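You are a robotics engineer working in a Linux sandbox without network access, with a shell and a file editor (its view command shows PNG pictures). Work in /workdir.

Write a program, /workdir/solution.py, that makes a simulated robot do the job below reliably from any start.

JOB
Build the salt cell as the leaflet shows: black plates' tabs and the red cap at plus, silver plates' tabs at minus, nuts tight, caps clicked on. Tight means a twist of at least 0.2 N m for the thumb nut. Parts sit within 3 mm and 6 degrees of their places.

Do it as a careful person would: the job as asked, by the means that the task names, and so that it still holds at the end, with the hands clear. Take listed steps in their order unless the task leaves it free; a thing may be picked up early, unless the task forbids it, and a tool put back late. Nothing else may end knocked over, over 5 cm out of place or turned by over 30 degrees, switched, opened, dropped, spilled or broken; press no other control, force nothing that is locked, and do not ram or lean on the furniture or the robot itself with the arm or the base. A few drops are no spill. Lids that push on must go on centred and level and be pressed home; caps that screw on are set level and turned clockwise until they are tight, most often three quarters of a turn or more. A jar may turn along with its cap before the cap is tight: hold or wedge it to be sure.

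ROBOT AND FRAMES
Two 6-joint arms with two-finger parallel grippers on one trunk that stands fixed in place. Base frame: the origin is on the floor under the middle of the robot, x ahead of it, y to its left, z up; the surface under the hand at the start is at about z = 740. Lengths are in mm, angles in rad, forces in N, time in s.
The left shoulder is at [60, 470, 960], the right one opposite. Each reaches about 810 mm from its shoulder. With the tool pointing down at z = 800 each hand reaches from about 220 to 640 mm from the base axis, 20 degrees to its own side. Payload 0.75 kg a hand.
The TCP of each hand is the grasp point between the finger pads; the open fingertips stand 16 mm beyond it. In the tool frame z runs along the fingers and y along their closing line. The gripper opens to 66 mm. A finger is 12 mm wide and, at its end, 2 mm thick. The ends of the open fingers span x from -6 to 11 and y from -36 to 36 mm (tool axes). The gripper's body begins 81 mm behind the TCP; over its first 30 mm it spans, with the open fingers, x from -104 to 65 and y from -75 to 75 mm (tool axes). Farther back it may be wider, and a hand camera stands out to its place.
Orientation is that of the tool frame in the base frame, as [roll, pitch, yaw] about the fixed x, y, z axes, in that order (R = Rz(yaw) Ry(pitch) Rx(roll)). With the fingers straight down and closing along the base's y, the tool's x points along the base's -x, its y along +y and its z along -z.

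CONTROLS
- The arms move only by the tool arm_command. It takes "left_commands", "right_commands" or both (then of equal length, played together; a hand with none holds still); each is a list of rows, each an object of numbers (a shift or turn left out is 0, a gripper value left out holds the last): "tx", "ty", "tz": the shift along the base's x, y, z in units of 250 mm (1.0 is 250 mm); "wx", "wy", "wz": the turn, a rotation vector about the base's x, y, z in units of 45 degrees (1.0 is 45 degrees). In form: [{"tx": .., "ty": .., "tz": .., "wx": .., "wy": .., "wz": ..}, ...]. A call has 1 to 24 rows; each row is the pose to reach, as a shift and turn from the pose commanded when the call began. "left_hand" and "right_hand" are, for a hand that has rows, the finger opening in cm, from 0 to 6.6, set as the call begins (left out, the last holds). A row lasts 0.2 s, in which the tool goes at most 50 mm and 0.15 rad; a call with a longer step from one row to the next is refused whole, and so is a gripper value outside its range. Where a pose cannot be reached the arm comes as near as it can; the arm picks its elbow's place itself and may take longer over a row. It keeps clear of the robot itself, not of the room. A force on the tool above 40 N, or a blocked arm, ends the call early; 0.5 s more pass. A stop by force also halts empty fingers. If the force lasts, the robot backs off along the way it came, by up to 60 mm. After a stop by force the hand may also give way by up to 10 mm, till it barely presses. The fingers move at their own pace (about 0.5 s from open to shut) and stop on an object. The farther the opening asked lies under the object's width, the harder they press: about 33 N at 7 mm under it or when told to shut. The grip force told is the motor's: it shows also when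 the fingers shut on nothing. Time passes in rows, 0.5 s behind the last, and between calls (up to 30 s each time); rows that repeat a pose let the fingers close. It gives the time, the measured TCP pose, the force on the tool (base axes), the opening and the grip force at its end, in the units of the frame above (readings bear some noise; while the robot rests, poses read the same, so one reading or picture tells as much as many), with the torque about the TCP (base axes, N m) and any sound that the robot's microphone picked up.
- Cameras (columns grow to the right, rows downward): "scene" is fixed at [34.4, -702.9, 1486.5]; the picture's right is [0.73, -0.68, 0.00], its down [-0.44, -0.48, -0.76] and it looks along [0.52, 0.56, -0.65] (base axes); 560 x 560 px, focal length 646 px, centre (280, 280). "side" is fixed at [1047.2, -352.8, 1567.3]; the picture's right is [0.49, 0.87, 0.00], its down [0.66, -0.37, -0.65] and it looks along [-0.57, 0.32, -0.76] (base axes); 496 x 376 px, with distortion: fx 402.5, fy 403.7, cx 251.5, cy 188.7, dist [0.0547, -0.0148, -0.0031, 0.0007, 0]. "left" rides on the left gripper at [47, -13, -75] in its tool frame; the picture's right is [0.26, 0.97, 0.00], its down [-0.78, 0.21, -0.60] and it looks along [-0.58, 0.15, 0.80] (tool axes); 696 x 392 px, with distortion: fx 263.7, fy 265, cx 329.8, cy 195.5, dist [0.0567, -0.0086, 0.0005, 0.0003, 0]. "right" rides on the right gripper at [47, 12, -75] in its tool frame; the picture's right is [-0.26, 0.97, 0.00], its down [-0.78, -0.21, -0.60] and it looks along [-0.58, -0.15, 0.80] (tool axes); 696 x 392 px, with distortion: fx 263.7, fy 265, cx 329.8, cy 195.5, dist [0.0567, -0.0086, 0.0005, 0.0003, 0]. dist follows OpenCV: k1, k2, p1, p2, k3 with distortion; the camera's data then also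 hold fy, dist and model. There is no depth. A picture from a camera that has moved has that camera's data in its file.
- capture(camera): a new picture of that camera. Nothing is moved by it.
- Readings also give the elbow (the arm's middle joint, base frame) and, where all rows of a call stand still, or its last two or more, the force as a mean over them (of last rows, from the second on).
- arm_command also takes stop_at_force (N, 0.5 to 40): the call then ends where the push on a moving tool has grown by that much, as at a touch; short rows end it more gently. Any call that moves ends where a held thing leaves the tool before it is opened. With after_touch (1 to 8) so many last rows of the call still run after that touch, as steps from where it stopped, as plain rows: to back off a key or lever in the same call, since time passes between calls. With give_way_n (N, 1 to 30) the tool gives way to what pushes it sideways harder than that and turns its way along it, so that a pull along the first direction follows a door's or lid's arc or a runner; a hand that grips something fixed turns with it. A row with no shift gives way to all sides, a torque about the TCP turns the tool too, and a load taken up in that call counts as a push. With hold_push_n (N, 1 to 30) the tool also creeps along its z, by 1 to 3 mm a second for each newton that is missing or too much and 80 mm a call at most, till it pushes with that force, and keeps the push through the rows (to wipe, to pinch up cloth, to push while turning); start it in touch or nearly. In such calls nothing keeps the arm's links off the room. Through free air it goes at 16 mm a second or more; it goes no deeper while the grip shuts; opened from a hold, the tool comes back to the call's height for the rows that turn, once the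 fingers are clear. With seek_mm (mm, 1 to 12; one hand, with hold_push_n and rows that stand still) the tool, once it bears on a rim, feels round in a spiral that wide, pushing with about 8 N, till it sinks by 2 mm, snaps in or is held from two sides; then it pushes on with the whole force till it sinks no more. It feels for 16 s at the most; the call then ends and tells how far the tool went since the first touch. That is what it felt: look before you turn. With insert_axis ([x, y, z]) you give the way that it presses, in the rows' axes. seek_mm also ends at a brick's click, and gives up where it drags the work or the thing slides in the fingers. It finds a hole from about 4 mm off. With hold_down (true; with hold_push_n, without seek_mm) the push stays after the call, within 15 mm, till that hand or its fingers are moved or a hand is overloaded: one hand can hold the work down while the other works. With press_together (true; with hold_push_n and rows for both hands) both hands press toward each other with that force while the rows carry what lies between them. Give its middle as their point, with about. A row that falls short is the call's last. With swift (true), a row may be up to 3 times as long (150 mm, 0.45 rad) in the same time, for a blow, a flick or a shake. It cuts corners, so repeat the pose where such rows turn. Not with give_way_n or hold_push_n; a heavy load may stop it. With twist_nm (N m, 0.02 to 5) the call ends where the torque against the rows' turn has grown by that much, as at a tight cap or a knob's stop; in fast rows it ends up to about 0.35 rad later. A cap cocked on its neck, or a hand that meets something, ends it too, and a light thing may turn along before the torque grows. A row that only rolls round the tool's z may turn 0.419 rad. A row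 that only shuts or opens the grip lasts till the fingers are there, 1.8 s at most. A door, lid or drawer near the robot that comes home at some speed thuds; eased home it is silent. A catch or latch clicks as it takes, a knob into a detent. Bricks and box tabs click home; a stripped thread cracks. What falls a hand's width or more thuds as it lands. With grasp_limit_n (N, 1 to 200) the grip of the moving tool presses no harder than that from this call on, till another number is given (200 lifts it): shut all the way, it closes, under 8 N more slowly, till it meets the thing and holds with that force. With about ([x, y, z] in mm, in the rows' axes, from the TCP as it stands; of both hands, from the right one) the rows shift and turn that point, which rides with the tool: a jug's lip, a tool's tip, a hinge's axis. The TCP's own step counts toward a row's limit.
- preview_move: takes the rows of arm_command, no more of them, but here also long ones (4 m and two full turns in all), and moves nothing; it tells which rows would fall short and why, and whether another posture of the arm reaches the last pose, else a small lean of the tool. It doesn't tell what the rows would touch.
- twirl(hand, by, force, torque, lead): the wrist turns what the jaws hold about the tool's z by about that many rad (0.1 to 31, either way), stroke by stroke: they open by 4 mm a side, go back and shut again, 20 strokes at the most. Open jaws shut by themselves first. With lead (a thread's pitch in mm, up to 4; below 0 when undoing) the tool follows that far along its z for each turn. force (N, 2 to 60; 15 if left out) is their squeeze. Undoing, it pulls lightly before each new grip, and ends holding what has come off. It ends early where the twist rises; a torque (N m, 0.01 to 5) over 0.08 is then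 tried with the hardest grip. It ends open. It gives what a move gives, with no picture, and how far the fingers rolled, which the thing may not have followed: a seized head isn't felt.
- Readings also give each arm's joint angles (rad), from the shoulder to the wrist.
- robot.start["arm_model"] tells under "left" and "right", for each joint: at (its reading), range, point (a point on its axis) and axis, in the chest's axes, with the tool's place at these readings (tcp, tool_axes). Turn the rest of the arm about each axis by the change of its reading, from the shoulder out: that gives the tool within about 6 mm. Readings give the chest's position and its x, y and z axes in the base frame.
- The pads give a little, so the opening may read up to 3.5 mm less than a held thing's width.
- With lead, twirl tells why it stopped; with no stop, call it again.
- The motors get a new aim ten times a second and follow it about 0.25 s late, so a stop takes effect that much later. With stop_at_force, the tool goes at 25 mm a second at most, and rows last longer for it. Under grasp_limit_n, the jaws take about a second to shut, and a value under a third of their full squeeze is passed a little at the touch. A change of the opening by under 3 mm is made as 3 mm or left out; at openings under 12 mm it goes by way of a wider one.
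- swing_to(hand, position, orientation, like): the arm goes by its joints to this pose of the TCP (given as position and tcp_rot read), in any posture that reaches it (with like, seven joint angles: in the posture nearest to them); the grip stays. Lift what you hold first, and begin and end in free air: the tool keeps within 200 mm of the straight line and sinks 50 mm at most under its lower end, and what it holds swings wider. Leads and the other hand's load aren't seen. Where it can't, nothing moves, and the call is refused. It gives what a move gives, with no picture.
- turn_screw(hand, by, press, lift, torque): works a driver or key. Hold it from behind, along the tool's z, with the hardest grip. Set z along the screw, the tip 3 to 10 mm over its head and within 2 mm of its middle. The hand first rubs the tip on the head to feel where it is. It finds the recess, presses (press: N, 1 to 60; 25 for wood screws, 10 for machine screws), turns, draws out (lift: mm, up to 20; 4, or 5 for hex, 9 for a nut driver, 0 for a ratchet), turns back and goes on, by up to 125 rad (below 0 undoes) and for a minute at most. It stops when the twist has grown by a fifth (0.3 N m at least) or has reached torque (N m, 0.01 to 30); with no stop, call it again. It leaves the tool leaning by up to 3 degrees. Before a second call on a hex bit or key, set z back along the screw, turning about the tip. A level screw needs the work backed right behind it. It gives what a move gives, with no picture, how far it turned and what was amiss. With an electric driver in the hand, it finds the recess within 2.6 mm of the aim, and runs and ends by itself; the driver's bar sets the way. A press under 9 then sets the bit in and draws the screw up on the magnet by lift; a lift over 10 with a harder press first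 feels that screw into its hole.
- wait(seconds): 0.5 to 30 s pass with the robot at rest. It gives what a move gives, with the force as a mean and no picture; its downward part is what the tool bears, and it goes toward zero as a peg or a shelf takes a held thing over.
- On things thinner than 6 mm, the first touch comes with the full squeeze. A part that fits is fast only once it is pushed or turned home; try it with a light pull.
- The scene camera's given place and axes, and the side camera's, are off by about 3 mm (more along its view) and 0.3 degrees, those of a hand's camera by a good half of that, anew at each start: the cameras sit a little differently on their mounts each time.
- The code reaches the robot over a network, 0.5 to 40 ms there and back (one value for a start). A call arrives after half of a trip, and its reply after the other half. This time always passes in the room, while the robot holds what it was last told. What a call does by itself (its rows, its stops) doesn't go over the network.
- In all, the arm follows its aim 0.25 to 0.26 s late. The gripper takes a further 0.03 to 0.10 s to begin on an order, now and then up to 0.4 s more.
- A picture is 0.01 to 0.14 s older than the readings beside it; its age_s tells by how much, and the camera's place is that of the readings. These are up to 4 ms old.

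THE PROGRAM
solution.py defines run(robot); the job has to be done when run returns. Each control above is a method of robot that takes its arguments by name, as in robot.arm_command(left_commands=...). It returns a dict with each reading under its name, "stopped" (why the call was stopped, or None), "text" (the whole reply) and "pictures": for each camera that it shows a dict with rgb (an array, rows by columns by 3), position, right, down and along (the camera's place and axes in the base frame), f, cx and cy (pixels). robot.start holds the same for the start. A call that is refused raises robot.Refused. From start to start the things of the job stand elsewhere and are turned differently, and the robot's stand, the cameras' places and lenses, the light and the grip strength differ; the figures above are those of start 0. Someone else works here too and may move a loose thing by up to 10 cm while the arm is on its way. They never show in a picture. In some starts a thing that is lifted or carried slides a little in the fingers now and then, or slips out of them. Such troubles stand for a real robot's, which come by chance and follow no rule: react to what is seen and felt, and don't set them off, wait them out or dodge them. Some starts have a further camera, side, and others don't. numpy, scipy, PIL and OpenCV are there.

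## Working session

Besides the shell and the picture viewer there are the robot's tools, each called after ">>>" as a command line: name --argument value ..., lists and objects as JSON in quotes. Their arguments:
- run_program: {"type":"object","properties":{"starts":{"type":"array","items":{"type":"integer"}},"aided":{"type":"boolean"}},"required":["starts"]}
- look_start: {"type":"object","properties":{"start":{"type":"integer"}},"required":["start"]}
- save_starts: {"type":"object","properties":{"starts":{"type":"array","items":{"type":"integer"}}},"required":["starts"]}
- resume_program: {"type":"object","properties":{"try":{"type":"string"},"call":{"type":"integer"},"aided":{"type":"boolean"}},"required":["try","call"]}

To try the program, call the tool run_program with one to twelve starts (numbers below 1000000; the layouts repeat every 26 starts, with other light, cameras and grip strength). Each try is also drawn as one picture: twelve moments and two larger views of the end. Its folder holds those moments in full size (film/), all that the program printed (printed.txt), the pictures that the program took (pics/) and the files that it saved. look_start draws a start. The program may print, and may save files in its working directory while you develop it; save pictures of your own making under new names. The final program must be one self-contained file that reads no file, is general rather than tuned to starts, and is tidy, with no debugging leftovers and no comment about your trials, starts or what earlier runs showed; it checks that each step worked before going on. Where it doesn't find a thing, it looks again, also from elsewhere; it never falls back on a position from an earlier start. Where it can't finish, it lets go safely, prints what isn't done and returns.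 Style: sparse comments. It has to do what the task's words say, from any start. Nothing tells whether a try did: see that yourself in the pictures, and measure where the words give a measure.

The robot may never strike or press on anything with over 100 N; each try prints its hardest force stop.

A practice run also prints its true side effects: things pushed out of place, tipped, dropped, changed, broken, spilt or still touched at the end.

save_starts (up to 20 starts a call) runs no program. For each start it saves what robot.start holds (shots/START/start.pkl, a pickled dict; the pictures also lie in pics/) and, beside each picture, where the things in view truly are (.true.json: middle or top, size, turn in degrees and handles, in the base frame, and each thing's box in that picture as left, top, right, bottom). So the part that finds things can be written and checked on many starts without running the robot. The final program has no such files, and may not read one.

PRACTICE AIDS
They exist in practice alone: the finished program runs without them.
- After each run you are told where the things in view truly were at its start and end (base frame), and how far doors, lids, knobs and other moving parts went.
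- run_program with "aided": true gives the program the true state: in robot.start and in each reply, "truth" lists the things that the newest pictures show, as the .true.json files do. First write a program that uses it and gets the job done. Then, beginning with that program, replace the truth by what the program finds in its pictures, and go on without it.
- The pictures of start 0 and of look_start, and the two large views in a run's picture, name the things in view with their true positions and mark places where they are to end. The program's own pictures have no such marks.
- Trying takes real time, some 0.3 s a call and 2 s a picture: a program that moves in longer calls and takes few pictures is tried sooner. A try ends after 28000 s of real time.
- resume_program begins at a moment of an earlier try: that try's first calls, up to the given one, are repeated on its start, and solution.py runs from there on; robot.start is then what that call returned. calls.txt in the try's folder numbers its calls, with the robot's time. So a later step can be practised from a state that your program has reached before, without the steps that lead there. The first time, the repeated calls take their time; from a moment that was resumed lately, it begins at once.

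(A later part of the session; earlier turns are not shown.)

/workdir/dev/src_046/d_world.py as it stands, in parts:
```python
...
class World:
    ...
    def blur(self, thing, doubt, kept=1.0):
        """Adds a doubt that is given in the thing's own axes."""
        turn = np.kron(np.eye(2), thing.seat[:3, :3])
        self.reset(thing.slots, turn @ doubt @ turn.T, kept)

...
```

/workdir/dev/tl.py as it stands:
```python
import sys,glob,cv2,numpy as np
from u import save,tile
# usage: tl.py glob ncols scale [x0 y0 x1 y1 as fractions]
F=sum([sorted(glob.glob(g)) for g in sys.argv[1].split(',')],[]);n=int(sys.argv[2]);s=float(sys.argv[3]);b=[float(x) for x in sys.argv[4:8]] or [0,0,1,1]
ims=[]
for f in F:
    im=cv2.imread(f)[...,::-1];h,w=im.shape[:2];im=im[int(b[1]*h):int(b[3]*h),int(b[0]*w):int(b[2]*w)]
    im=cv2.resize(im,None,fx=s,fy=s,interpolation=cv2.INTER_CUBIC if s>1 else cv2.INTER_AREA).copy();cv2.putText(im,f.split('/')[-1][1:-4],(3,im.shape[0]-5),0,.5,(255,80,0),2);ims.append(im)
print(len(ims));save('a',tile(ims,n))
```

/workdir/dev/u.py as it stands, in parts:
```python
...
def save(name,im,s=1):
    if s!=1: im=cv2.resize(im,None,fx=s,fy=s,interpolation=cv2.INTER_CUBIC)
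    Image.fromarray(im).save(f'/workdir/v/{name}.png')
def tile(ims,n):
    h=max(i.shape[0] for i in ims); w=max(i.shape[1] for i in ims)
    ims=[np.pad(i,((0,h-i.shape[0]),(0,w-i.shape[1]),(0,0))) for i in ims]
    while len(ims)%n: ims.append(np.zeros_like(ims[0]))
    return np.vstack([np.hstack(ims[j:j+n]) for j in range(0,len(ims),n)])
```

>>> run_program --starts '[76,77,78,79,80,81,82,83,84,85,86,87]' --aided true

```text
start 76: the program ran to its end; ended at 1479 s after 819 calls; force stops 0; side effects: none; picture: runs/047_start76/film.png
truly, at the start (base frame, mm): anode plate middle [647.0, 272.0, 755.0], turned 160.0 degrees; spacer ring middle [397.0, 1.0, 744.0], turned -57.0 degrees; spacer ring middle [435.0, -160.0, 744.0], turned -49.0 degrees; cathode plate middle [623.0, -277.0, 755.0], turned 179.0 degrees; spacer ring middle [323.0, 353.0, 744.0], turned 105.0 degrees; spacer ring middle [394.0, -42.0, 744.0], turned -175.0 degrees; anode plate middle [620.0, 196.0, 755.0], turned 160.0 degrees; spacer ring middle [378.0, 371.0, 744.0], turned 65.0 degrees; spacer ring middle [483.0, -529.0, 744.0], turned 141.0 degrees; cathode plate middle [622.0, -357.0, 755.0], turned 179.0 degrees; spacer ring middle [456.0, 162.0, 744.0], turned 107.0 degrees; spacer ring middle [386.0, -437.0, 744.0], turned -157.0 degrees; anode plate middle [592.0, 121.0, 755.0], turned 160.0 degrees; clamp bar middle [610.0, -437.0, 758.0], turned -1.0 degrees; thumb nut middle [392.0, -110.0, 747.0], turned 15.0 degrees; thumb nut middle [260.0, -159.0, 747.0], turned 0.0 degrees
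truly, at the end (base frame, mm): anode plate middle [548.0, -89.0, 809.0], turned -90.0 degrees; spacer ring middle [549.0, -60.0, 794.0], turned -93.0 degrees; spacer ring middle [549.0, -60.0, 784.0], turned -60.0 degrees; cathode plate middle [548.0, -90.0, 799.0], turned -90.0 degrees; spacer ring middle [549.0, -60.0, 804.0], turned 82.0 degrees; spacer ring middle [549.0, -140.0, 784.0], turned 178.0 degrees; anode plate middle [548.0, -89.0, 789.0], turned -90.0 degrees; spacer ring middle [549.0, -140.0, 804.0], turned 44.0 degrees; cathode plate middle [548.0, -88.0, 779.0], turned -90.0 degrees; spacer ring middle [549.0, -140.0, 794.0], turned 69.0 degrees; anode plate middle [549.0, -90.0, 769.0], turned -90.0 degrees; clamp bar middle [548.0, -99.0, 813.0], turned 90.0 degrees; thumb nut middle [549.0, -140.0, 825.0], turned -9.0 degrees; thumb nut middle [549.0, -60.0, 825.0], turned -67.0 degrees; red terminal cap middle [570.0, 21.0, 808.0], turned 113.0 degrees; black terminal cap middle [528.0, 21.0, 808.0], turned 174.0 degrees
248 TROUBLE the ring is not where it was
  STOP 751 stopped in row 5 (right hand): the held thing left the tool; the commanded pose is now the measured one
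   787 heard snap
   814 heard snap
real 3112 cpu 117 pics 169

start 77: the program ran to its end; ended at 1489 s after 818 calls; force stops 0; side effects: none; picture: runs/047_start77/film.png
truly, at the start (base frame, mm): anode plate middle [580.0, 347.0, 755.0], turned 178.0 degrees; spacer ring middle [348.0, -56.0, 744.0], turned -119.0 degrees; spacer ring middle [700.0, -388.0, 744.0], turned -81.0 degrees; cathode plate middle [597.0, -288.0, 755.0], turned 172.0 degrees; spacer ring middle [472.0, 60.0, 744.0], turned -30.0 degrees; spacer ring middle [333.0, -125.0, 744.0], turned 168.0 degrees; anode plate middle [577.0, 267.0, 755.0], turned 178.0 degrees; spacer ring middle [455.0, 266.0, 744.0], turned -10.0 degrees; spacer ring middle [255.0, -156.0, 744.0], turned -3.0 degrees; cathode plate middle [586.0, -367.0, 755.0], turned 172.0 degrees; spacer ring middle [696.0, 147.0, 744.0], turned -77.0 degrees; spacer ring middle [333.0, -242.0, 744.0], turned 67.0 degrees; anode plate middle [573.0, 187.0, 755.0], turned 178.0 degrees; clamp bar middle [564.0, -445.0, 758.0], turned -8.0 degrees; thumb nut middle [450.0, -59.0, 747.0], turned 60.0 degrees; thumb nut middle [435.0, -110.0, 747.0], turned 24.0 degrees
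truly, at the end (base frame, mm): anode plate middle [549.0, -89.0, 809.0], turned -90.0 degrees; spacer ring middle [549.0, -139.0, 784.0], turned -138.0 degrees; spacer ring middle [550.0, -60.0, 794.0], turned -43.0 degrees; cathode plate middle [549.0, -89.0, 799.0], turned -90.0 degrees; spacer ring middle [549.0, -140.0, 794.0], turned -69.0 degrees; spacer ring middle [550.0, -59.0, 784.0], turned -131.0 degrees; anode plate middle [549.0, -88.0, 789.0], turned -90.0 degrees; spacer ring middle [550.0, -140.0, 774.0], turned 70.0 degrees; cathode plate middle [549.0, -88.0, 779.0], turned -90.0 degrees; spacer ring middle [549.0, -139.0, 804.0], turned -63.0 degrees; spacer ring middle [550.0, -59.0, 774.0], turned 127.0 degrees; anode plate middle [550.0, -88.0, 769.0], turned -90.0 degrees; clamp bar middle [549.0, -99.0, 813.0], turned 90.0 degrees; thumb nut middle [550.0, -139.0, 825.0], turned 44.0 degrees; thumb nut middle [550.0, -59.0, 825.0], turned -14.0 degrees; red terminal cap middle [571.0, 22.0, 808.0], turned 118.0 degrees
  STOP 585 stopped in row 4 (right hand): the held thing left the tool; the commanded pose is now the measured one
   777 heard snap
784 TROUBLE the black cap is not where it was
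   813 heard snap
real 3144 cpu 97 pics 164

start 78: the program ran to its end; ended at 1624 s after 923 calls; force stops 1, the hardest at 40 N; side effects: none; picture: runs/047_start78/film.png
truly, at the start (base frame, mm): anode plate middle [658.0, 278.0, 755.0], turned 163.0 degrees; spacer ring middle [442.0, 304.0, 744.0], turned -94.0 degrees; spacer ring middle [468.0, -301.0, 744.0], turned 27.0 degrees; cathode plate middle [588.0, -279.0, 755.0], turned -172.0 degrees; spacer ring middle [323.0, -66.0, 744.0], turned 165.0 degrees; spacer ring middle [652.0, -59.0, 744.0], turned 40.0 degrees; anode plate middle [634.0, 201.0, 755.0], turned 163.0 degrees; spacer ring middle [562.0, 433.0, 744.0], turned 125.0 degrees; spacer ring middle [362.0, -323.0, 744.0], turned 5.0 degrees; cathode plate middle [599.0, -358.0, 755.0], turned -172.0 degrees; spacer ring middle [463.0, 146.0, 744.0], turned -97.0 degrees; spacer ring middle [359.0, -393.0, 744.0], turned 49.0 degrees; anode plate middle [611.0, 125.0, 755.0], turned 163.0 degrees; clamp bar middle [600.0, -439.0, 758.0], turned 8.0 degrees; thumb nut middle [425.0, -116.0, 747.0], turned -53.0 degrees; thumb nut middle [445.0, -197.0, 747.0], turned 143.0 degrees
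truly, at the end (base frame, mm): anode plate middle [550.0, -88.0, 808.0], turned -90.0 degrees; spacer ring middle [550.0, -59.0, 803.0], turned -161.0 degrees; spacer ring middle [550.0, -59.0, 783.0], turned 69.0 degrees; cathode plate middle [550.0, -88.0, 778.0], turned -90.0 degrees; spacer ring middle [550.0, -139.0, 783.0], turned -171.0 degrees; spacer ring middle [550.0, -59.0, 793.0], turned 69.0 degrees; anode plate middle [550.0, -88.0, 788.0], turned -90.0 degrees; spacer ring middle [550.0, -139.0, 803.0], turned 54.0 degrees; spacer ring middle [550.0, -139.0, 774.0], turned 23.0 degrees; cathode plate middle [550.0, -88.0, 798.0], turned -90.0 degrees; spacer ring middle [550.0, -139.0, 793.0], turned -132.0 degrees; spacer ring middle [550.0, -59.0, 774.0], turned 136.0 degrees; anode plate middle [550.0, -88.0, 769.0], turned -91.0 degrees; clamp bar middle [550.0, -99.0, 813.0], turned -90.0 degrees; thumb nut middle [550.0, -139.0, 824.0], turned 115.0 degrees; thumb nut middle [550.0, -59.0, 825.0], turned -48.0 degrees
66 TROUBLE the black plate is not where it was
  STOP 660 stopped in row 3 (right hand): the held thing left the tool; the commanded pose is now the measured one
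  STOP 664 stopped in row 14 (right hand): the force on the tool passed its limit at 40 N (the readings are from after the stop); the commanded pose is now the measured one
  STOP 832 stopped in row 5 (right hand): the held thing left the tool; the commanded pose is now the measured one
856 TROUBLE the red cap lies another way round
859 TROUBLE the red cap lies another way round
   884 heard snap
   918 heard snap
real 3527 cpu 119 pics 192

start 79: the program ran to its end; ended at 1785 s after 1134 calls; force stops 0; side effects: none; picture: runs/047_start79/film.png
truly, at the start (base frame, mm): anode plate middle [610.0, 369.0, 755.0], turned -150.0 degrees; spacer ring middle [467.0, 43.0, 744.0], turned -86.0 degrees; spacer ring middle [433.0, -441.0, 744.0], turned -8.0 degrees; cathode plate middle [631.0, -220.0, 755.0], turned 180.0 degrees; spacer ring middle [354.0, 89.0, 744.0], turned -83.0 degrees; spacer ring middle [383.0, -47.0, 744.0], turned 24.0 degrees; anode plate middle [650.0, 300.0, 755.0], turned -150.0 degrees; spacer ring middle [357.0, 202.0, 744.0], turned 12.0 degrees; spacer ring middle [505.0, -369.0, 744.0], turned -164.0 degrees; cathode plate middle [631.0, -300.0, 755.0], turned 180.0 degrees; spacer ring middle [487.0, 207.0, 744.0], turned -178.0 degrees; spacer ring middle [460.0, -124.0, 744.0], turned -111.0 degrees; anode plate middle [691.0, 231.0, 755.0], turned -150.0 degrees; clamp bar middle [620.0, -380.0, 758.0], turned 0.0 degrees; thumb nut middle [385.0, -1.0, 747.0], turned -56.0 degrees; thumb nut middle [435.0, -35.0, 747.0], turned 47.0 degrees
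truly, at the end (base frame, mm): anode plate middle [599.0, -39.0, 809.0], turned -90.0 degrees; spacer ring middle [600.0, -89.0, 794.0], turned -99.0 degrees; spacer ring middle [600.0, -89.0, 774.0], turned 78.0 degrees; cathode plate middle [599.0, -39.0, 799.0], turned -89.0 degrees; spacer ring middle [599.0, -9.0, 774.0], turned -84.0 degrees; spacer ring middle [600.0, -9.0, 784.0], turned 60.0 degrees; anode plate middle [600.0, -38.0, 789.0], turned -90.0 degrees; spacer ring middle [599.0, -10.0, 804.0], turned 33.0 degrees; spacer ring middle [600.0, -90.0, 784.0], turned -104.0 degrees; cathode plate middle [600.0, -38.0, 779.0], turned -90.0 degrees; spacer ring middle [600.0, -89.0, 804.0], turned 170.0 degrees; spacer ring middle [599.0, -10.0, 794.0], turned -59.0 degrees; anode plate middle [600.0, -38.0, 769.0], turned -89.0 degrees; clamp bar middle [599.0, -49.0, 813.0], turned 91.0 degrees; thumb nut middle [600.0, -9.0, 825.0], turned -124.0 degrees; thumb nut middle [600.0, -89.0, 825.0], turned 38.0 degrees
   1087 heard snap
   1129 heard snap
real 4188 cpu 107 pics 180

start 80: the program ran to its end; ended at 1440 s after 819 calls; force stops 0; side effects: none; picture: runs/047_start80/film.png
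truly, at the start (base frame, mm): anode plate middle [573.0, 328.0, 755.0], turned 173.0 degrees; spacer ring middle [422.0, 269.0, 744.0], turned -46.0 degrees; spacer ring middle [353.0, -261.0, 744.0], turned -154.0 degrees; cathode plate middle [563.0, -314.0, 755.0], turned -177.0 degrees; spacer ring middle [343.0, 131.0, 744.0], turned -126.0 degrees; spacer ring middle [454.0, -277.0, 744.0], turned 137.0 degrees; anode plate middle [564.0, 249.0, 755.0], turned 173.0 degrees; spacer ring middle [309.0, 174.0, 744.0], turned -76.0 degrees; spacer ring middle [401.0, -491.0, 744.0], turned 56.0 degrees; cathode plate middle [567.0, -394.0, 755.0], turned -177.0 degrees; spacer ring middle [694.0, 234.0, 744.0], turned 113.0 degrees; spacer ring middle [428.0, -65.0, 744.0], turned 1.0 degrees; anode plate middle [555.0, 169.0, 755.0], turned 173.0 degrees; clamp bar middle [560.0, -475.0, 758.0], turned 3.0 degrees; thumb nut middle [380.0, -20.0, 747.0], turned -163.0 degrees; thumb nut middle [446.0, -194.0, 747.0], turned -115.0 degrees
truly, at the end (base frame, mm): anode plate middle [550.0, -88.0, 809.0], turned -90.0 degrees; spacer ring middle [550.0, -60.0, 804.0], turned -69.0 degrees; spacer ring middle [550.0, -140.0, 774.0], turned -143.0 degrees; cathode plate middle [550.0, -89.0, 799.0], turned -90.0 degrees; spacer ring middle [550.0, -59.0, 794.0], turned -157.0 degrees; spacer ring middle [550.0, -59.0, 784.0], turned -176.0 degrees; anode plate middle [550.0, -88.0, 789.0], turned -90.0 degrees; spacer ring middle [550.0, -140.0, 794.0], turned -101.0 degrees; spacer ring middle [551.0, -59.0, 774.0], turned 152.0 degrees; cathode plate middle [550.0, -88.0, 779.0], turned -90.0 degrees; spacer ring middle [550.0, -140.0, 784.0], turned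 -21.0 degrees; anode plate middle [550.0, -88.0, 769.0], turned -90.0 degrees; clamp bar middle [550.0, -100.0, 813.0], turned 90.0 degrees; thumb nut middle [550.0, -139.0, 825.0], turned -179.0 degrees; thumb nut middle [550.0, -59.0, 825.0], turned -127.0 degrees; red terminal cap middle [571.0, 22.0, 808.0], turned 99.0 degrees
   780 heard snap
   814 heard snap
real 2869 cpu 99 pics 167

start 81: the program ran to its end; ended at 1504 s after 838 calls; force stops 0; side effects: none; picture: runs/047_start81/film.png
truly, at the start (base frame, mm): anode plate middle [488.0, 277.0, 755.0], turned -178.0 degrees; spacer ring middle [349.0, 96.0, 744.0], turned 113.0 degrees; spacer ring middle [484.0, -299.0, 744.0], turned 81.0 degrees; cathode plate middle [595.0, -354.0, 755.0], turned -176.0 degrees; spacer ring middle [411.0, -91.0, 744.0], turned 107.0 degrees; spacer ring middle [454.0, -384.0, 744.0], turned 138.0 degrees; anode plate middle [491.0, 197.0, 755.0], turned -178.0 degrees; spacer ring middle [618.0, 96.0, 744.0], turned -90.0 degrees; spacer ring middle [632.0, -157.0, 744.0], turned 120.0 degrees; cathode plate middle [600.0, -434.0, 755.0], turned -176.0 degrees; spacer ring middle [651.0, -112.0, 744.0], turned -40.0 degrees; spacer ring middle [275.0, -324.0, 744.0], turned 117.0 degrees; anode plate middle [494.0, 117.0, 755.0], turned -178.0 degrees; clamp bar middle [594.0, -515.0, 758.0], turned 4.0 degrees; thumb nut middle [452.0, -180.0, 747.0], turned 120.0 degrees; thumb nut middle [424.0, -270.0, 747.0], turned -108.0 degrees
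truly, at the end (base frame, mm): anode plate middle [549.0, -140.0, 809.0], turned -90.0 degrees; spacer ring middle [549.0, -110.0, 804.0], turned 81.0 degrees; spacer ring middle [549.0, -190.0, 784.0], turned 81.0 degrees; cathode plate middle [550.0, -140.0, 779.0], turned -91.0 degrees; spacer ring middle [549.0, -190.0, 794.0], turned 89.0 degrees; spacer ring middle [550.0, -190.0, 774.0], turned 138.0 degrees; anode plate middle [550.0, -139.0, 789.0], turned -91.0 degrees; spacer ring middle [549.0, -190.0, 804.0], turned -93.0 degrees; spacer ring middle [550.0, -110.0, 784.0], turned 163.0 degrees; cathode plate middle [549.0, -139.0, 799.0], turned -90.0 degrees; spacer ring middle [550.0, -110.0, 794.0], turned -8.0 degrees; anode plate middle [550.0, -140.0, 769.0], turned -90.0 degrees; clamp bar middle [549.0, -151.0, 813.0], turned 90.0 degrees; thumb nut middle [549.0, -190.0, 825.0], turned 102.0 degrees; thumb nut middle [550.0, -110.0, 825.0], turned -131.0 degrees; red terminal cap middle [571.0, -29.0, 808.0], turned -176.0 degrees
  STOP 596 stopped in row 4 (right hand): the held thing left the tool; the commanded pose is now the measured one
   795 heard snap
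   833 heard snap
real 2996 cpu 103 pics 183

start 82: the program ran to its end; ended at 1432 s after 786 calls; force stops 0; side effects: none; picture: runs/047_start82/film.png
truly, at the start (base frame, mm): anode plate middle [627.0, 291.0, 755.0], turned 179.0 degrees; spacer ring middle [497.0, 37.0, 744.0], turned -76.0 degrees; spacer ring middle [698.0, -152.0, 744.0], turned 101.0 degrees; cathode plate middle [562.0, -351.0, 755.0], turned 166.0 degrees; spacer ring middle [421.0, 145.0, 744.0], turned -67.0 degrees; spacer ring middle [413.0, -198.0, 744.0], turned -134.0 degrees; anode plate middle [625.0, 211.0, 755.0], turned 179.0 degrees; spacer ring middle [364.0, 45.0, 744.0], turned -59.0 degrees; spacer ring middle [323.0, -434.0, 744.0], turned 77.0 degrees; cathode plate middle [542.0, -428.0, 755.0], turned 166.0 degrees; spacer ring middle [409.0, 203.0, 744.0], turned -42.0 degrees; spacer ring middle [371.0, -230.0, 744.0], turned 3.0 degrees; anode plate middle [624.0, 131.0, 755.0], turned 179.0 degrees; clamp bar middle [512.0, -503.0, 758.0], turned -14.0 degrees; thumb nut middle [439.0, -29.0, 747.0], turned -167.0 degrees; thumb nut middle [429.0, -129.0, 747.0], turned 9.0 degrees
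truly, at the end (base frame, mm): anode plate middle [549.0, -140.0, 809.0], turned -90.0 degrees; spacer ring middle [549.0, -190.0, 794.0], turned -116.0 degrees; spacer ring middle [549.0, -111.0, 784.0], turned 32.0 degrees; cathode plate middle [549.0, -140.0, 799.0], turned -90.0 degrees; spacer ring middle [549.0, -111.0, 804.0], turned -95.0 degrees; spacer ring middle [549.0, -191.0, 784.0], turned -124.0 degrees; anode plate middle [549.0, -139.0, 789.0], turned -90.0 degrees; spacer ring middle [549.0, -111.0, 794.0], turned -84.0 degrees; cathode plate middle [550.0, -138.0, 779.0], turned -90.0 degrees; spacer ring middle [549.0, -191.0, 804.0], turned -104.0 degrees; spacer ring middle [549.0, -190.0, 774.0], turned -8.0 degrees; anode plate middle [549.0, -139.0, 769.0], turned -90.0 degrees; clamp bar middle [549.0, -150.0, 813.0], turned -90.0 degrees; thumb nut middle [549.0, -190.0, 825.0], turned 151.0 degrees; thumb nut middle [549.0, -110.0, 825.0], turned -27.0 degrees; red terminal cap middle [570.0, -29.0, 808.0], turned 137.0 degrees
  STOP 376 stopped in row 10 (right hand): the held thing left the tool; the commanded pose is now the measured one
376 TROUBLE the bar slipped out of the fingers
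559 TROUBLE the nut is not where it was
  STOP 704 stopped in row 5 (right hand): the held thing left the tool; the commanded pose is now the measured one
718 TROUBLE the red cap is not where it was
   743 heard snap
   781 heard snap
real 2715 cpu 97 pics 165

start 83: the program ran to its end; ended at 1769 s after 1010 calls; force stops 3, the hardest at 40 N; side effects: none; picture: runs/047_start83/film.png
truly, at the start (base frame, mm): anode plate middle [520.0, 334.0, 755.0], turned 163.0 degrees; spacer ring middle [445.0, -263.0, 744.0], turned 65.0 degrees; spacer ring middle [407.0, -345.0, 744.0], turned -14.0 degrees; cathode plate middle [615.0, -276.0, 755.0], turned 178.0 degrees; spacer ring middle [342.0, 247.0, 744.0], turned 145.0 degrees; spacer ring middle [369.0, -260.0, 744.0], turned 16.0 degrees; anode plate middle [498.0, 257.0, 755.0], turned 163.0 degrees; spacer ring middle [622.0, 178.0, 744.0], turned -78.0 degrees; spacer ring middle [431.0, -421.0, 744.0], turned 174.0 degrees; cathode plate middle [612.0, -356.0, 755.0], turned 178.0 degrees; spacer ring middle [351.0, 10.0, 744.0], turned 166.0 degrees; spacer ring middle [457.0, -184.0, 744.0], turned -2.0 degrees; anode plate middle [475.0, 180.0, 755.0], turned 163.0 degrees; clamp bar middle [598.0, -436.0, 758.0], turned -2.0 degrees; thumb nut middle [408.0, -101.0, 747.0], turned -46.0 degrees; thumb nut middle [301.0, -213.0, 747.0], turned 17.0 degrees
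truly, at the end (base frame, mm): anode plate middle [549.0, -89.0, 809.0], turned -89.0 degrees; spacer ring middle [550.0, -139.0, 784.0], turned 75.0 degrees; spacer ring middle [550.0, -60.0, 774.0], turned 50.0 degrees; cathode plate middle [550.0, -89.0, 799.0], turned -90.0 degrees; spacer ring middle [550.0, -60.0, 804.0], turned 133.0 degrees; spacer ring middle [550.0, -140.0, 774.0], turned 28.0 degrees; anode plate middle [550.0, -89.0, 789.0], turned -89.0 degrees; spacer ring middle [550.0, -140.0, 804.0], turned -124.0 degrees; spacer ring middle [550.0, -59.0, 784.0], turned -103.0 degrees; cathode plate middle [550.0, -88.0, 779.0], turned -89.0 degrees; spacer ring middle [550.0, -139.0, 794.0], turned 155.0 degrees; spacer ring middle [550.0, -60.0, 794.0], turned -24.0 degrees; anode plate middle [550.0, -89.0, 769.0], turned -89.0 degrees; clamp bar middle [550.0, -100.0, 813.0], turned 91.0 degrees; thumb nut middle [551.0, -140.0, 825.0], turned -74.0 degrees; thumb nut middle [550.0, -60.0, 825.0], turned -45.0 degrees
  STOP 769 stopped in row 4 (right hand): the held thing left the tool; the commanded pose is now the measured one
791 TROUBLE the red cap is not where it was
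810 TROUBLE the red cap lies another way round
   853 heard snap
  STOP 858 stopped in row 4 (left hand): the force on the tool passed its limit at 40 N (the readings are from after the stop); the commanded pose is now the measured one
  STOP 859 stopped in row 5 (left hand): the force on the tool passed its limit at 40 N (the readings are from after the stop); the commanded pose is now the measured one
  STOP 860 stopped in row 6 (left hand): the force on the tool passed its limit at 40 N (the readings are from after the stop); the commanded pose is now the measured one
860 TROUBLE the arm is held up
863 TROUBLE the black cap lies another way round
913 TROUBLE the black cap does not go on
973 TROUBLE the black cap does not go on
   1005 heard snap
real 3594 cpu 128 pics 234

start 84: the program ran to its end; ended at 1954 s after 1161 calls; force stops 0; side effects: none; picture: runs/047_start84/film.png
truly, at the start (base frame, mm): anode plate middle [687.0, 325.0, 755.0], turned 157.0 degrees; spacer ring middle [380.0, 361.0, 744.0], turned 149.0 degrees; spacer ring middle [669.0, -282.0, 744.0], turned 80.0 degrees; cathode plate middle [542.0, -260.0, 755.0], turned -174.0 degrees; spacer ring middle [469.0, 300.0, 744.0], turned 7.0 degrees; spacer ring middle [357.0, -263.0, 744.0], turned 38.0 degrees; anode plate middle [656.0, 251.0, 755.0], turned 157.0 degrees; spacer ring middle [449.0, 350.0, 744.0], turned -120.0 degrees; spacer ring middle [333.0, -70.0, 744.0], turned -131.0 degrees; cathode plate middle [550.0, -339.0, 755.0], turned -174.0 degrees; spacer ring middle [480.0, 240.0, 744.0], turned 160.0 degrees; spacer ring middle [466.0, -175.0, 744.0], turned -7.0 degrees; anode plate middle [625.0, 177.0, 755.0], turned 157.0 degrees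; clamp bar middle [547.0, -420.0, 758.0], turned 6.0 degrees; thumb nut middle [419.0, -28.0, 747.0], turned 92.0 degrees; thumb nut middle [456.0, -124.0, 747.0], turned 137.0 degrees
truly, at the end (base frame, mm): anode plate middle [599.0, -39.0, 809.0], turned -90.0 degrees; spacer ring middle [599.0, -10.0, 804.0], turned -151.0 degrees; spacer ring middle [600.0, -89.0, 784.0], turned 106.0 degrees; cathode plate middle [599.0, -39.0, 799.0], turned -90.0 degrees; spacer ring middle [599.0, -90.0, 794.0], turned -53.0 degrees; anode plate middle [600.0, -39.0, 789.0], turned -90.0 degrees; spacer ring middle [599.0, -90.0, 804.0], turned -180.0 degrees; cathode plate middle [599.0, -39.0, 779.0], turned -90.0 degrees; spacer ring middle [599.0, -10.0, 794.0], turned -176.0 degrees; spacer ring middle [600.0, -9.0, 784.0], turned 31.0 degrees; anode plate middle [599.0, -38.0, 769.0], turned -90.0 degrees; clamp bar middle [599.0, -49.0, 813.0], turned -90.0 degrees; thumb nut middle [600.0, -9.0, 825.0], turned 30.0 degrees; thumb nut middle [600.0, -89.0, 825.0], turned 57.0 degrees; red terminal cap middle [621.0, 72.0, 808.0], turned 117.0 degrees; black terminal cap middle [579.0, 72.0, 808.0], turned 115.0 degrees
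   1116 heard snap
1133 TROUBLE the black cap lies another way round
   1156 heard snap
real 4248 cpu 157 pics 205

start 85: the program ran to its end; ended at 1437 s after 803 calls; force stops 0; side effects: none; picture: runs/047_start85/film.png
truly, at the start (base frame, mm): anode plate middle [590.0, 226.0, 755.0], turned -174.0 degrees; spacer ring middle [375.0, -15.0, 744.0], turned 43.0 degrees; spacer ring middle [580.0, -507.0, 744.0], turned 58.0 degrees; cathode plate middle [695.0, -354.0, 755.0], turned -169.0 degrees; spacer ring middle [477.0, 100.0, 744.0], turned 4.0 degrees; spacer ring middle [434.0, -501.0, 744.0], turned 39.0 degrees; anode plate middle [598.0, 147.0, 755.0], turned -174.0 degrees; spacer ring middle [379.0, 215.0, 744.0], turned 123.0 degrees; spacer ring middle [349.0, -106.0, 744.0], turned 163.0 degrees; cathode plate middle [711.0, -432.0, 755.0], turned -169.0 degrees; spacer ring middle [359.0, 90.0, 744.0], turned -49.0 degrees; spacer ring middle [440.0, -187.0, 744.0], turned -49.0 degrees; anode plate middle [607.0, 67.0, 755.0], turned -174.0 degrees; clamp bar middle [716.0, -513.0, 758.0], turned 11.0 degrees; thumb nut middle [343.0, -215.0, 747.0], turned -107.0 degrees; thumb nut middle [399.0, -336.0, 747.0], turned -29.0 degrees
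truly, at the end (base frame, mm): anode plate middle [549.0, -189.0, 809.0], turned -89.0 degrees; spacer ring middle [549.0, -160.0, 794.0], turned 36.0 degrees; spacer ring middle [550.0, -239.0, 784.0], turned 106.0 degrees; cathode plate middle [549.0, -189.0, 799.0], turned -90.0 degrees; spacer ring middle [549.0, -159.0, 804.0], turned -28.0 degrees; spacer ring middle [550.0, -159.0, 774.0], turned 63.0 degrees; anode plate middle [549.0, -188.0, 789.0], turned -90.0 degrees; spacer ring middle [550.0, -239.0, 804.0], turned 99.0 degrees; spacer ring middle [550.0, -240.0, 774.0], turned 163.0 degrees; cathode plate middle [549.0, -188.0, 779.0], turned -89.0 degrees; spacer ring middle [550.0, -239.0, 794.0], turned -70.0 degrees; spacer ring middle [550.0, -159.0, 784.0], turned -47.0 degrees; anode plate middle [549.0, -188.0, 769.0], turned -89.0 degrees; clamp bar middle [549.0, -199.0, 814.0], turned 90.0 degrees; thumb nut middle [550.0, -239.0, 825.0], turned -105.0 degrees; thumb nut middle [550.0, -159.0, 825.0], turned -31.0 degrees
71 TROUBLE the black plate was missed
  STOP 709 stopped in row 6 (right hand): the held thing left the tool; the commanded pose is now the measured one
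722 TROUBLE the red cap lies another way round
   758 heard snap
764 TROUBLE the black cap lies another way round
   798 heard snap
real 2663 cpu 89 pics 167

start 86: the program ran to its end; ended at 1447 s after 800 calls; force stops 0; side effects: none; picture: runs/047_start86/film.png
truly, at the start (base frame, mm): anode plate middle [662.0, 304.0, 755.0], turned 169.0 degrees; spacer ring middle [446.0, 278.0, 744.0], turned -170.0 degrees; spacer ring middle [399.0, -203.0, 744.0], turned 156.0 degrees; cathode plate middle [577.0, -295.0, 755.0], turned -180.0 degrees; spacer ring middle [395.0, 217.0, 744.0], turned 75.0 degrees; spacer ring middle [357.0, -24.0, 744.0], turned -125.0 degrees; anode plate middle [647.0, 225.0, 755.0], turned 169.0 degrees; spacer ring middle [464.0, -75.0, 744.0], turned -164.0 degrees; spacer ring middle [402.0, -415.0, 744.0], turned 164.0 degrees; cathode plate middle [577.0, -375.0, 755.0], turned -180.0 degrees; spacer ring middle [462.0, 367.0, 744.0], turned -133.0 degrees; spacer ring middle [356.0, -356.0, 744.0], turned 78.0 degrees; anode plate middle [631.0, 147.0, 755.0], turned 169.0 degrees; clamp bar middle [566.0, -456.0, 758.0], turned 0.0 degrees; thumb nut middle [385.0, 19.0, 747.0], turned -9.0 degrees; thumb nut middle [432.0, -268.0, 747.0], turned 124.0 degrees
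truly, at the end (base frame, mm): anode plate middle [550.0, -89.0, 809.0], turned -90.0 degrees; spacer ring middle [550.0, -60.0, 804.0], turned -162.0 degrees; spacer ring middle [550.0, -59.0, 784.0], turned -174.0 degrees; cathode plate middle [550.0, -88.0, 779.0], turned -90.0 degrees; spacer ring middle [550.0, -139.0, 794.0], turned 61.0 degrees; spacer ring middle [550.0, -140.0, 784.0], turned -150.0 degrees; anode plate middle [550.0, -89.0, 789.0], turned -90.0 degrees; spacer ring middle [550.0, -59.0, 794.0], turned -159.0 degrees; spacer ring middle [550.0, -139.0, 774.0], turned -149.0 degrees; cathode plate middle [550.0, -88.0, 799.0], turned -90.0 degrees; spacer ring middle [550.0, -140.0, 804.0], turned -145.0 degrees; anode plate middle [549.0, -87.0, 769.0], turned -90.0 degrees; clamp bar middle [549.0, -99.0, 813.0], turned 90.0 degrees; thumb nut middle [550.0, -139.0, 825.0], turned -54.0 degrees; thumb nut middle [550.0, -59.0, 825.0], turned 98.0 degrees; red terminal cap middle [571.0, 22.0, 808.0], turned 102.0 degrees
  STOP 568 stopped in row 3 (right hand): the held thing left the tool; the commanded pose is now the measured one
  STOP 719 stopped in row 5 (right hand): the held thing left the tool; the commanded pose is now the measured one
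   765 heard snap
   795 heard snap
real 2946 cpu 93 pics 161

start 87: the program ran to its end; ended at 1400 s after 805 calls; force stops 0; side effects: none; picture: runs/047_start87/film.png
truly, at the start (base frame, mm): anode plate middle [599.0, 345.0, 755.0], turned 156.0 degrees; spacer ring middle [338.0, 20.0, 744.0], turned 115.0 degrees; spacer ring middle [351.0, -320.0, 744.0], turned 10.0 degrees; cathode plate middle [581.0, -270.0, 755.0], turned 180.0 degrees; spacer ring middle [395.0, 184.0, 744.0], turned 65.0 degrees; spacer ring middle [371.0, -443.0, 744.0], turned 179.0 degrees; anode plate middle [566.0, 271.0, 755.0], turned 156.0 degrees; spacer ring middle [382.0, 230.0, 744.0], turned 169.0 degrees; spacer ring middle [528.0, -547.0, 744.0], turned -57.0 degrees; cathode plate middle [581.0, -350.0, 755.0], turned 180.0 degrees; spacer ring middle [641.0, 94.0, 744.0], turned -16.0 degrees; spacer ring middle [418.0, -179.0, 744.0], turned -144.0 degrees; anode plate middle [534.0, 198.0, 755.0], turned 156.0 degrees; clamp bar middle [570.0, -430.0, 758.0], turned 0.0 degrees; thumb nut middle [414.0, -104.0, 747.0], turned -18.0 degrees; thumb nut middle [360.0, -156.0, 747.0], turned 171.0 degrees
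truly, at the end (base frame, mm): anode plate middle [549.0, -89.0, 808.0], turned -90.0 degrees; spacer ring middle [549.0, -59.0, 793.0], turned 66.0 degrees; spacer ring middle [549.0, -139.0, 774.0], turned 45.0 degrees; cathode plate middle [550.0, -88.0, 778.0], turned -90.0 degrees; spacer ring middle [549.0, -139.0, 793.0], turned 42.0 degrees; spacer ring middle [549.0, -59.0, 774.0], turned -88.0 degrees; anode plate middle [549.0, -88.0, 788.0], turned -90.0 degrees; spacer ring middle [549.0, -60.0, 803.0], turned 113.0 degrees; spacer ring middle [549.0, -139.0, 783.0], turned -3.0 degrees; cathode plate middle [549.0, -89.0, 798.0], turned -90.0 degrees; spacer ring middle [549.0, -139.0, 803.0], turned -78.0 degrees; spacer ring middle [550.0, -59.0, 783.0], turned -150.0 degrees; anode plate middle [549.0, -88.0, 769.0], turned -90.0 degrees; clamp bar middle [549.0, -99.0, 813.0], turned 90.0 degrees; thumb nut middle [550.0, -139.0, 825.0], turned -160.0 degrees; thumb nut middle [550.0, -59.0, 825.0], turned 5.0 degrees
37 TROUBLE the ring is not where it was
   759 heard snap
   800 heard snap
real 3335 cpu 95 pics 161
```

```bash
cd /workdir/runs/047_start83; awk '$1>=775' log.txt | cut -c1-200
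```

```text
 776 1375 p168 stroke 14 [0.4  0.24 0.4  0.11 0.4  0.4 ] 6 0.23 77.2 0.99 -60.0
 784 1392 p168 stroke 15 [0.13 0.4  0.03 0.4  0.14 0.4 ] 6 0.38 77.5 0.99 -60.0
 787 1394 p169 PICK left red cap [463.   5. 747.] -> [440.  37. 748.] cost 2.8 tilt 41 under
 791 1406 p170 TROUBLE the red cap is not where it was
 793 1411 p171 det red cap 0.47 0.90 [464.   6. 748.]
 793 1411 p171 PICK left red cap [464.   6. 748.] -> [440.  37. 748.] cost 2.6 tilt 39 top
 797 1430 p172 mouth red cap 0.02 0.95
 798 1432 p172 down -0.5 [-0.75  0.79 -0.49]
 800 1434 p172 held 19.3 [ 0.05  0.95  0.23  0.   -0.05  0.  ]
 807 1448 p174 PICK left red cap [438.  37. 748.] -> [575.  18. 798.] cost 2.4 tilt 30 under
 810 1455 p175 mouth red cap 0.73 0.46
 810 1455 p175 TROUBLE the red cap lies another way round
 810 1455 p175 PICK left red cap [418.  42. 748.] -> [410.  50. 748.] cost 1.9 tilt 39 top
 813 1463 p176 mouth red cap 0.16 0.9
 814 1465 p176 down -0.7 [-0.68  0.45 -0.75]
 816 1468 p176 held 19.3 [-0.39 -0.95 -0.38 -0.   -0.25  0.  ]
 823 1481 p178 PICK left red cap [410.  51. 748.] -> [576.  18. 799.] cost 2.4 tilt 30 under
 826 1488 p179 mouth red cap 0.73 0.88
 827 1490 p179 down 0.3 [-0.41 -0.86  0.26]
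 829 1493 p179 held 14.5 [ 1.62 -0.   -0.21  0.    0.36  0.  ]
 836 1503 p182 poke 0 [ 0.76 -0.47 -2.37] [ 1.02 -0.78 -2.39] [0. 0.] 1.0
 839 1507 p183 poke 1 [ 0.19  0.52 -2.6 ] [ 0.74  0.03 -2.65] [-0.41  0.31] 1.0
 842 1511 p184 poke 2 [-0.62  0.3  -8.55] [ 0.79 -0.1  -8.45] [-0.7  0.3] 0.99
 845 1514 p185 confirm red cap 24 1.0 [ 21.7  120.8   59.45]
 845 1514 p185 cap left 1.4942162350366686 44.88946600298678 -0.7057413282110807
 851 1527 p186 press 5 [-1.2  0.1 10.2]  [2.14 0.82 1.74]
 852 1528 p186 press 9 [ 12.1 -12.1  12.4]  [3.3  3.59 1.19]
 853 1530 p186 press 13 [ 8.5 -7.  15.3] snap [ 2.57  7.34 -1.89]
 857 1533 p187 snapped [ 22.05 120.67  57.32] 0.9451065733061832
 857 1533 p187 PICK right black cap [ 366. -115.  748.] -> [532.  18. 799.] cost 4.4 tilt 22 under
 860 1538 p187 TROUBLE the arm is held up
 860 1538 p187 PICK right black cap [ 366. -115.  748.] -> [532.  18. 799.] cost 4.4 tilt 22 under
 863 1548 p188 mouth black cap 0.66 0.27
 863 1548 p188 TROUBLE the black cap lies another way round
 863 1548 p188 PICK right black cap [ 347. -120.  748.] -> [532.  18. 799.] cost 3.6 tilt 22 under
 866 1557 p189 mouth black cap 0.66 0.85
 867 1559 p189 down -1.5 [ 0.05  0.94 -1.49]
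 869 1562 p189 held 14.5 [-1.32  0.   -1.09 -0.    0.16  0.  ]
 875 1570 p192 poke 0 [ 2.58 -0.35 -1.72] [ 2.45 -0.13 -1.82] [0. 0.] 0.86
 878 1574 p193 poke 1 [ 0.72  1.96 -1.78] [ 0.57  2.01 -1.59] [-0.98  0.05] 0.84
 881 1578 p194 poke 2 [-0.31  0.32 -1.7 ] [-0.23  0.07 -1.66] [-1.21 -0.75] 0.8
 884 1581 p195 poke 3 [ 0.93  0.25 -3.38] [ 0.69  0.49 -3.16] [-1.12 -0.78] 0.81
 889 1586 p197 poke 4 [ 2.81 -2.17 -0.63] [ 3.   -2.42 -0.67] [-1.39 -0.98] 0.81
 892 1590 p198 poke 5 [-2.26  2.08 -0.93] [-2.42  2.26 -0.74] [-2.59 -0.01] 0.72
 895 1594 p199 poke 6 [-0.1  -0.09 -1.93] [-0.01 -0.1  -1.83] [-1.63 -0.92] 0.84
 898 1598 p200 poke 7 [ 0.23 -0.65 -2.38] [ 0.68 -0.5  -2.33] [-1.62 -0.88] 0.81
 903 1602 p202 poke 8 [ 0.74 -0.55 -2.57] [ 0.95 -0.44 -2.46] [-1.89 -0.68] 0.81
 906 1606 p203 poke 9 [-1.63  0.85 -0.63] [-1.46  0.47 -0.69] [-2.27 -0.5 ] 0.8
 909 1610 p204 poke 10 [ 0.5  -0.53 -2.35] [ 0.39 -0.39 -2.34] [-1.68 -0.69] 0.77
 912 1614 p205 poke 11 [-0.75  1.67 -0.76] [-0.93  1.76 -0.69] [-1.84 -0.54] 0.78
 913 1615 p205 TROUBLE the black cap does not go on
 916 1627 p206 wide black cap 0.1 0.29 [ 0.38 -1.12  0.92]
 920 1632 p207 PICK right black cap [426. -69. 748.] -> [533.  17. 799.] cost 3.4 tilt 22 under
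 923 1640 p208 mouth black cap 0.63 0.74
 925 1642 p209 mouth black cap 0.64 0.99
 926 1644 p209 down 0.5 [ 1.84 -1.52  0.53]
 928 1646 p209 held 13.8 [-1.51  0.    1.2  -0.    0.03 -0.  ]
 935 1656 p212 poke 0 [2.86 1.29 2.98] [3.01 1.38 2.84] [0. 0.] 0.81
 938 1660 p213 poke 1 [1.71 1.37 2.81] [2.03 1.34 2.74] [-1.2  -0.55] 0.83
 941 1664 p214 poke 2 [0.69 2.92 2.59] [0.72 3.1  2.52] [-2.01 -1.09] 0.73
 944 1668 p215 poke 3 [-1.13  1.81  2.53] [-1.18  1.34  2.53] [-2.3  -2.29] 0.78
 949 1672 p217 poke 4 [1.25 0.81 2.26] [1.59 0.51 2.35] [-1.82 -2.82] 0.8
 952 1676 p218 poke 5 [ 1.03 -0.31  2.6 ] [ 0.91 -0.27  2.36] [-2.46 -3.03] 0.82
 955 1680 p219 poke 6 [-0.03  0.13  2.09] [-0.04  0.4   2.22] [-2.82 -2.92] 0.82
 958 1683 p220 poke 7 [-0.94 -0.77  2.12] [-0.86 -0.9   2.22] [-2.81 -3.08] 0.76
 963 1688 p222 poke 8 [-1.78  1.12  2.25] [-1.66  0.9   2.08] [-2.46 -2.72] 0.7
 966 1692 p223 poke 9 [ 0.86 -0.64  2.  ] [ 1.05 -0.63  1.96] [-1.8  -3.08] 0.79
 969 1695 p224 poke 10 [ 0.22 -0.94  1.92] [ 0.23 -0.91  1.86] [-2.22 -2.83] 0.79
 972 1699 p225 poke 11 [0.02 0.83 1.9 ] [0.03 0.78 1.79] [-2.31 -2.47] 0.78
 973 1700 p225 TROUBLE the black cap does not go on
 975 1706 p226 wide black cap 0.01 0.36 [-0.13 -1.41  1.48]
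 979 1711 p227 PICK right black cap [438. -82. 748.] -> [532.  18. 799.] cost 4.0 tilt 22 under
 982 1720 p228 mouth black cap 0.65 0.92
 983 1722 p228 down -0.7 [-0.52 -0.01 -0.67]
 985 1725 p228 held 14.5 [-0.34 -0.   -0.89 -0.    0.24  0.  ]
 992 1738 p231 poke 0 [-0.51  0.2  -7.45] [ 0.37  0.3  -7.48] [0. 0.] 0.9
 995 1742 p232 confirm black cap 28 0.99 [-20.94 120.94  59.05]
 995 1742 p232 cap left 0.7130704226562781 35.40298941971129 -0.5793067218465495
1002 1758 p233 press 5 [ 7.5 -7.1 10.6]  [-0.33  0.02  2.7 ]
1003 1759 p233 press 9 [ 8.  -7.  12.2]  [-0.68  1.16  2.41]
1004 1760 p233 press 13 [ 19.6 -16.8  16.8]  [-2.11  2.69  2.3 ]
1005 1762 p233 press 17 [ 12.2 -11.7  19.4] snap [-2.88  3.32  1.86]
1009 1766 p234 snapped [-20.95 120.72  57.58] 0.9905481302934424
```

```bash
cd /workdir/dev; grep -n "^ *85[5-9]\|^ *86[0-9]\|^ *87[0-9]" /workdir/runs/047_start83/calls.txt | head -5; sed -n '1,3p' /workdir/runs/047_start83/calls.txt | cut -c1-300; wc -l /workdir/runs/047_start83/calls.txt; python tl.py '/workdir/runs/047_start83/d18[6-9]_v.jpg,/workdir/runs/047_start83/d19[0-5]_v.jpg,/workdir/runs/047_start83/d20[56]_v.jpg' 3 0.9
```

```text
855:855 1532.1 s arm_command
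856:856 1533.4 s arm_command
857:857 1533.5 s capture
858:858 1535.2 s arm_command
859:859 1536.7 s arm_command
1 2.8 s arm_command
2 8.1 s arm_command
3 9.9 s arm_command
1010 /workdir/runs/047_start83/calls.txt
12
```

View /workdir/v/a.png

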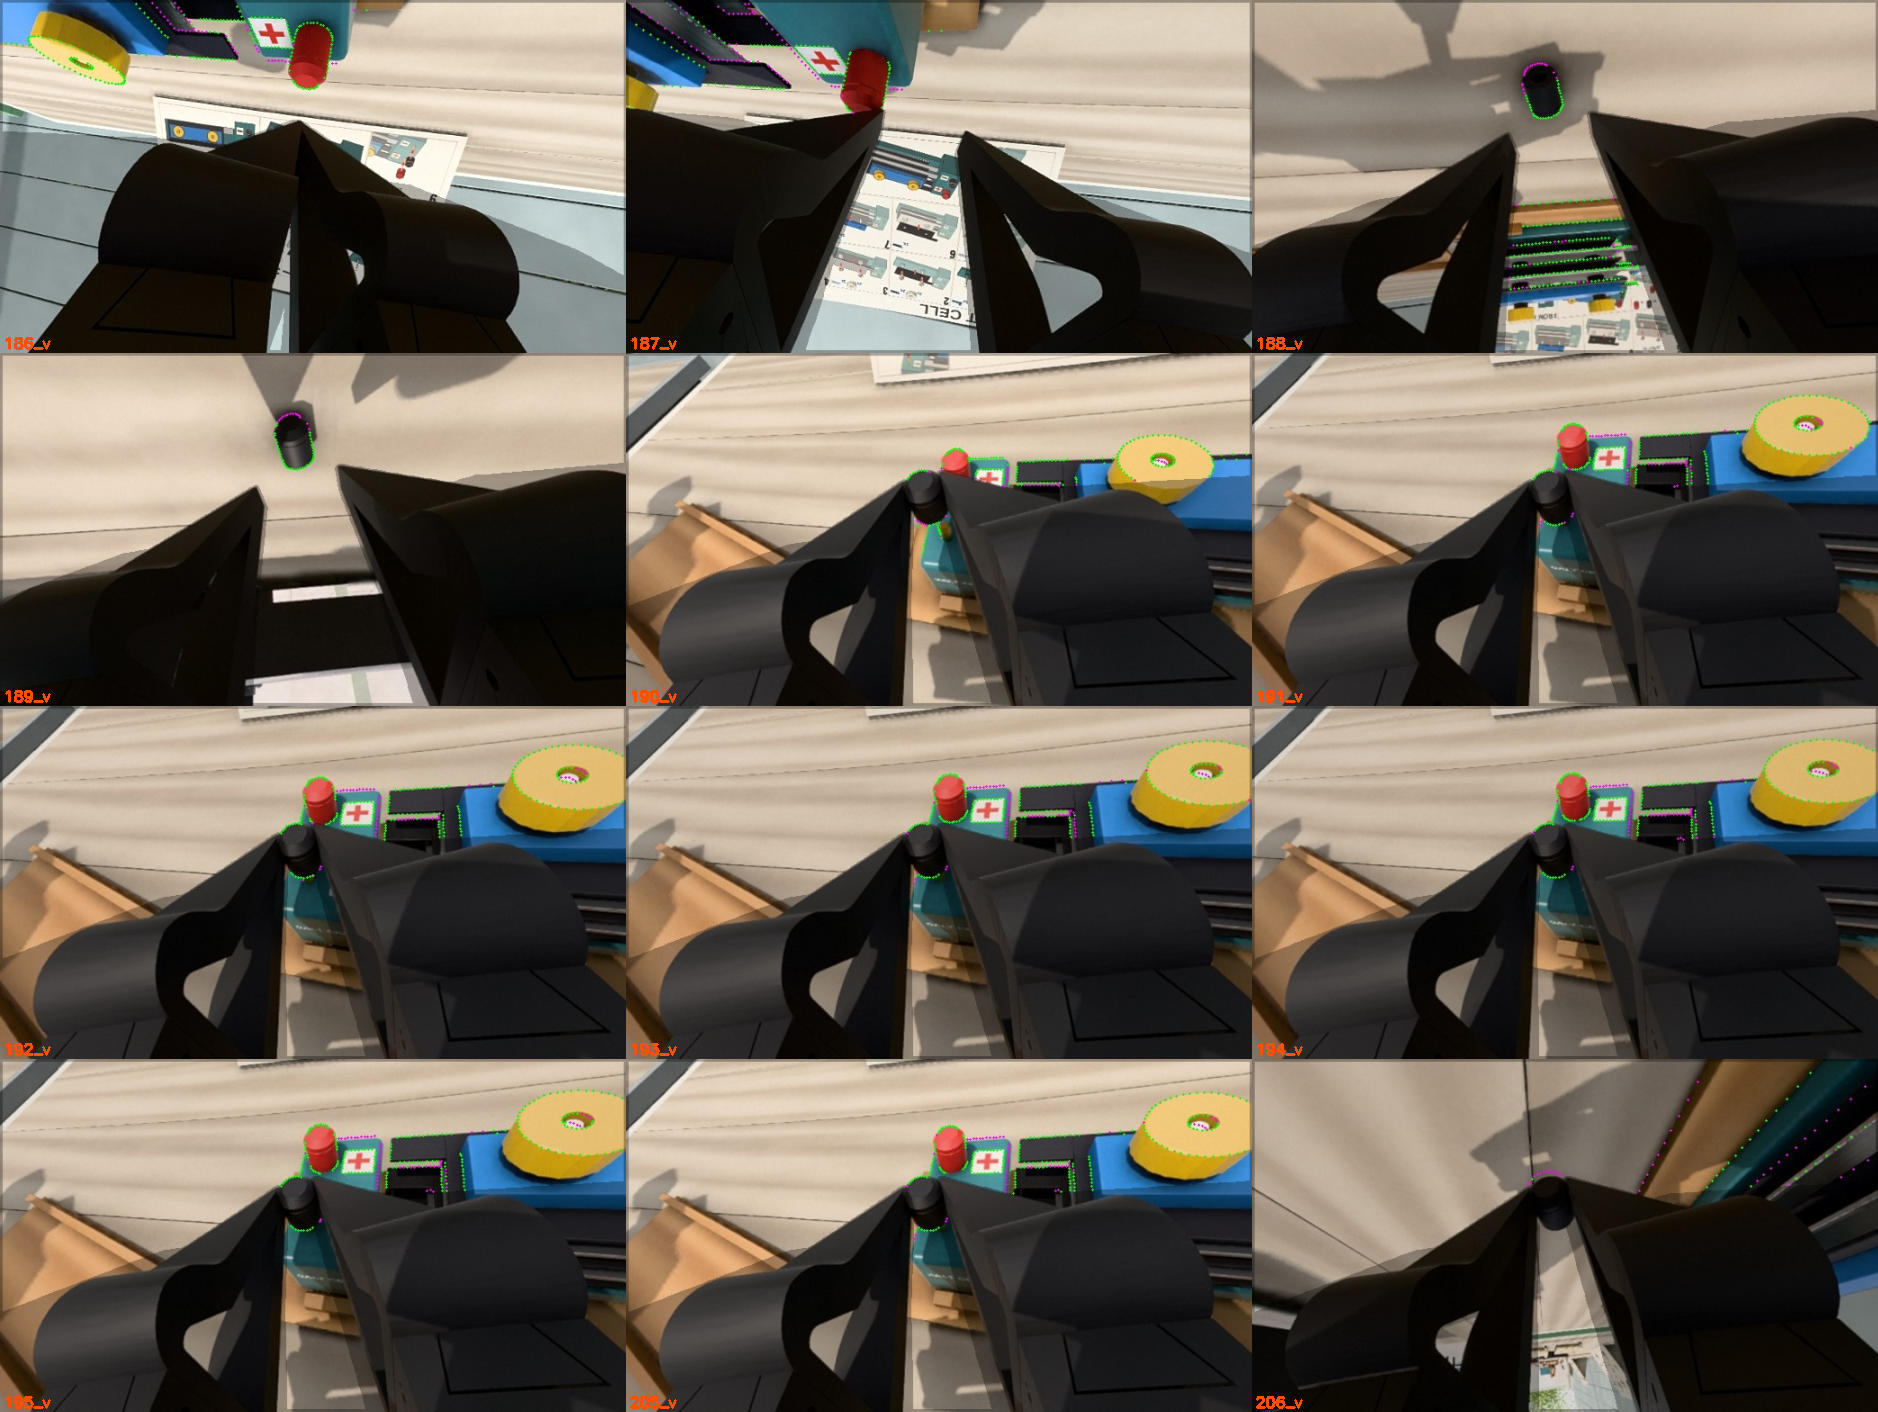

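```bash
cd /workdir/dev; python - <<'E'
import cv2
im=cv2.imread('/workdir/runs/047_start83/film.png');print(im.shape)
E
cat > ends.py <<'E'
import sys,glob,cv2,numpy as np
from u import save,tile
ims=[]
for d in sorted(glob.glob('/workdir/runs/%s_*'%sys.argv[1])):
    f=sorted(glob.glob(d+'/film/*'))[-1];im=cv2.imread(f)[...,::-1]
    hsv=cv2.cvtColor(im,cv2.COLOR_RGB2HSV);m=((hsv[...,0]>84)&(hsv[...,0]<98)&(hsv[...,1]>130)&(hsv[...,2]>70)).astype(np.float32)
    m=cv2.blur(m,(25,25));y,x=np.unravel_index(m.argmax(),m.shape)
    c=np.pad(im,((70,70),(70,70),(0,0)))[y+5:y+105,x+20:x+120]
    c=cv2.resize(c,None,fx=4.5,fy=4.5,interpolation=cv2.INTER_CUBIC).copy();cv2.putText(c,d.split('_')[-1],(3,20),0,.7,(255,80,0),2);ims.append(c)
save('a',tile(ims,4))
E
python ends.py 047
```

```text
(1000, 1280, 3)
```

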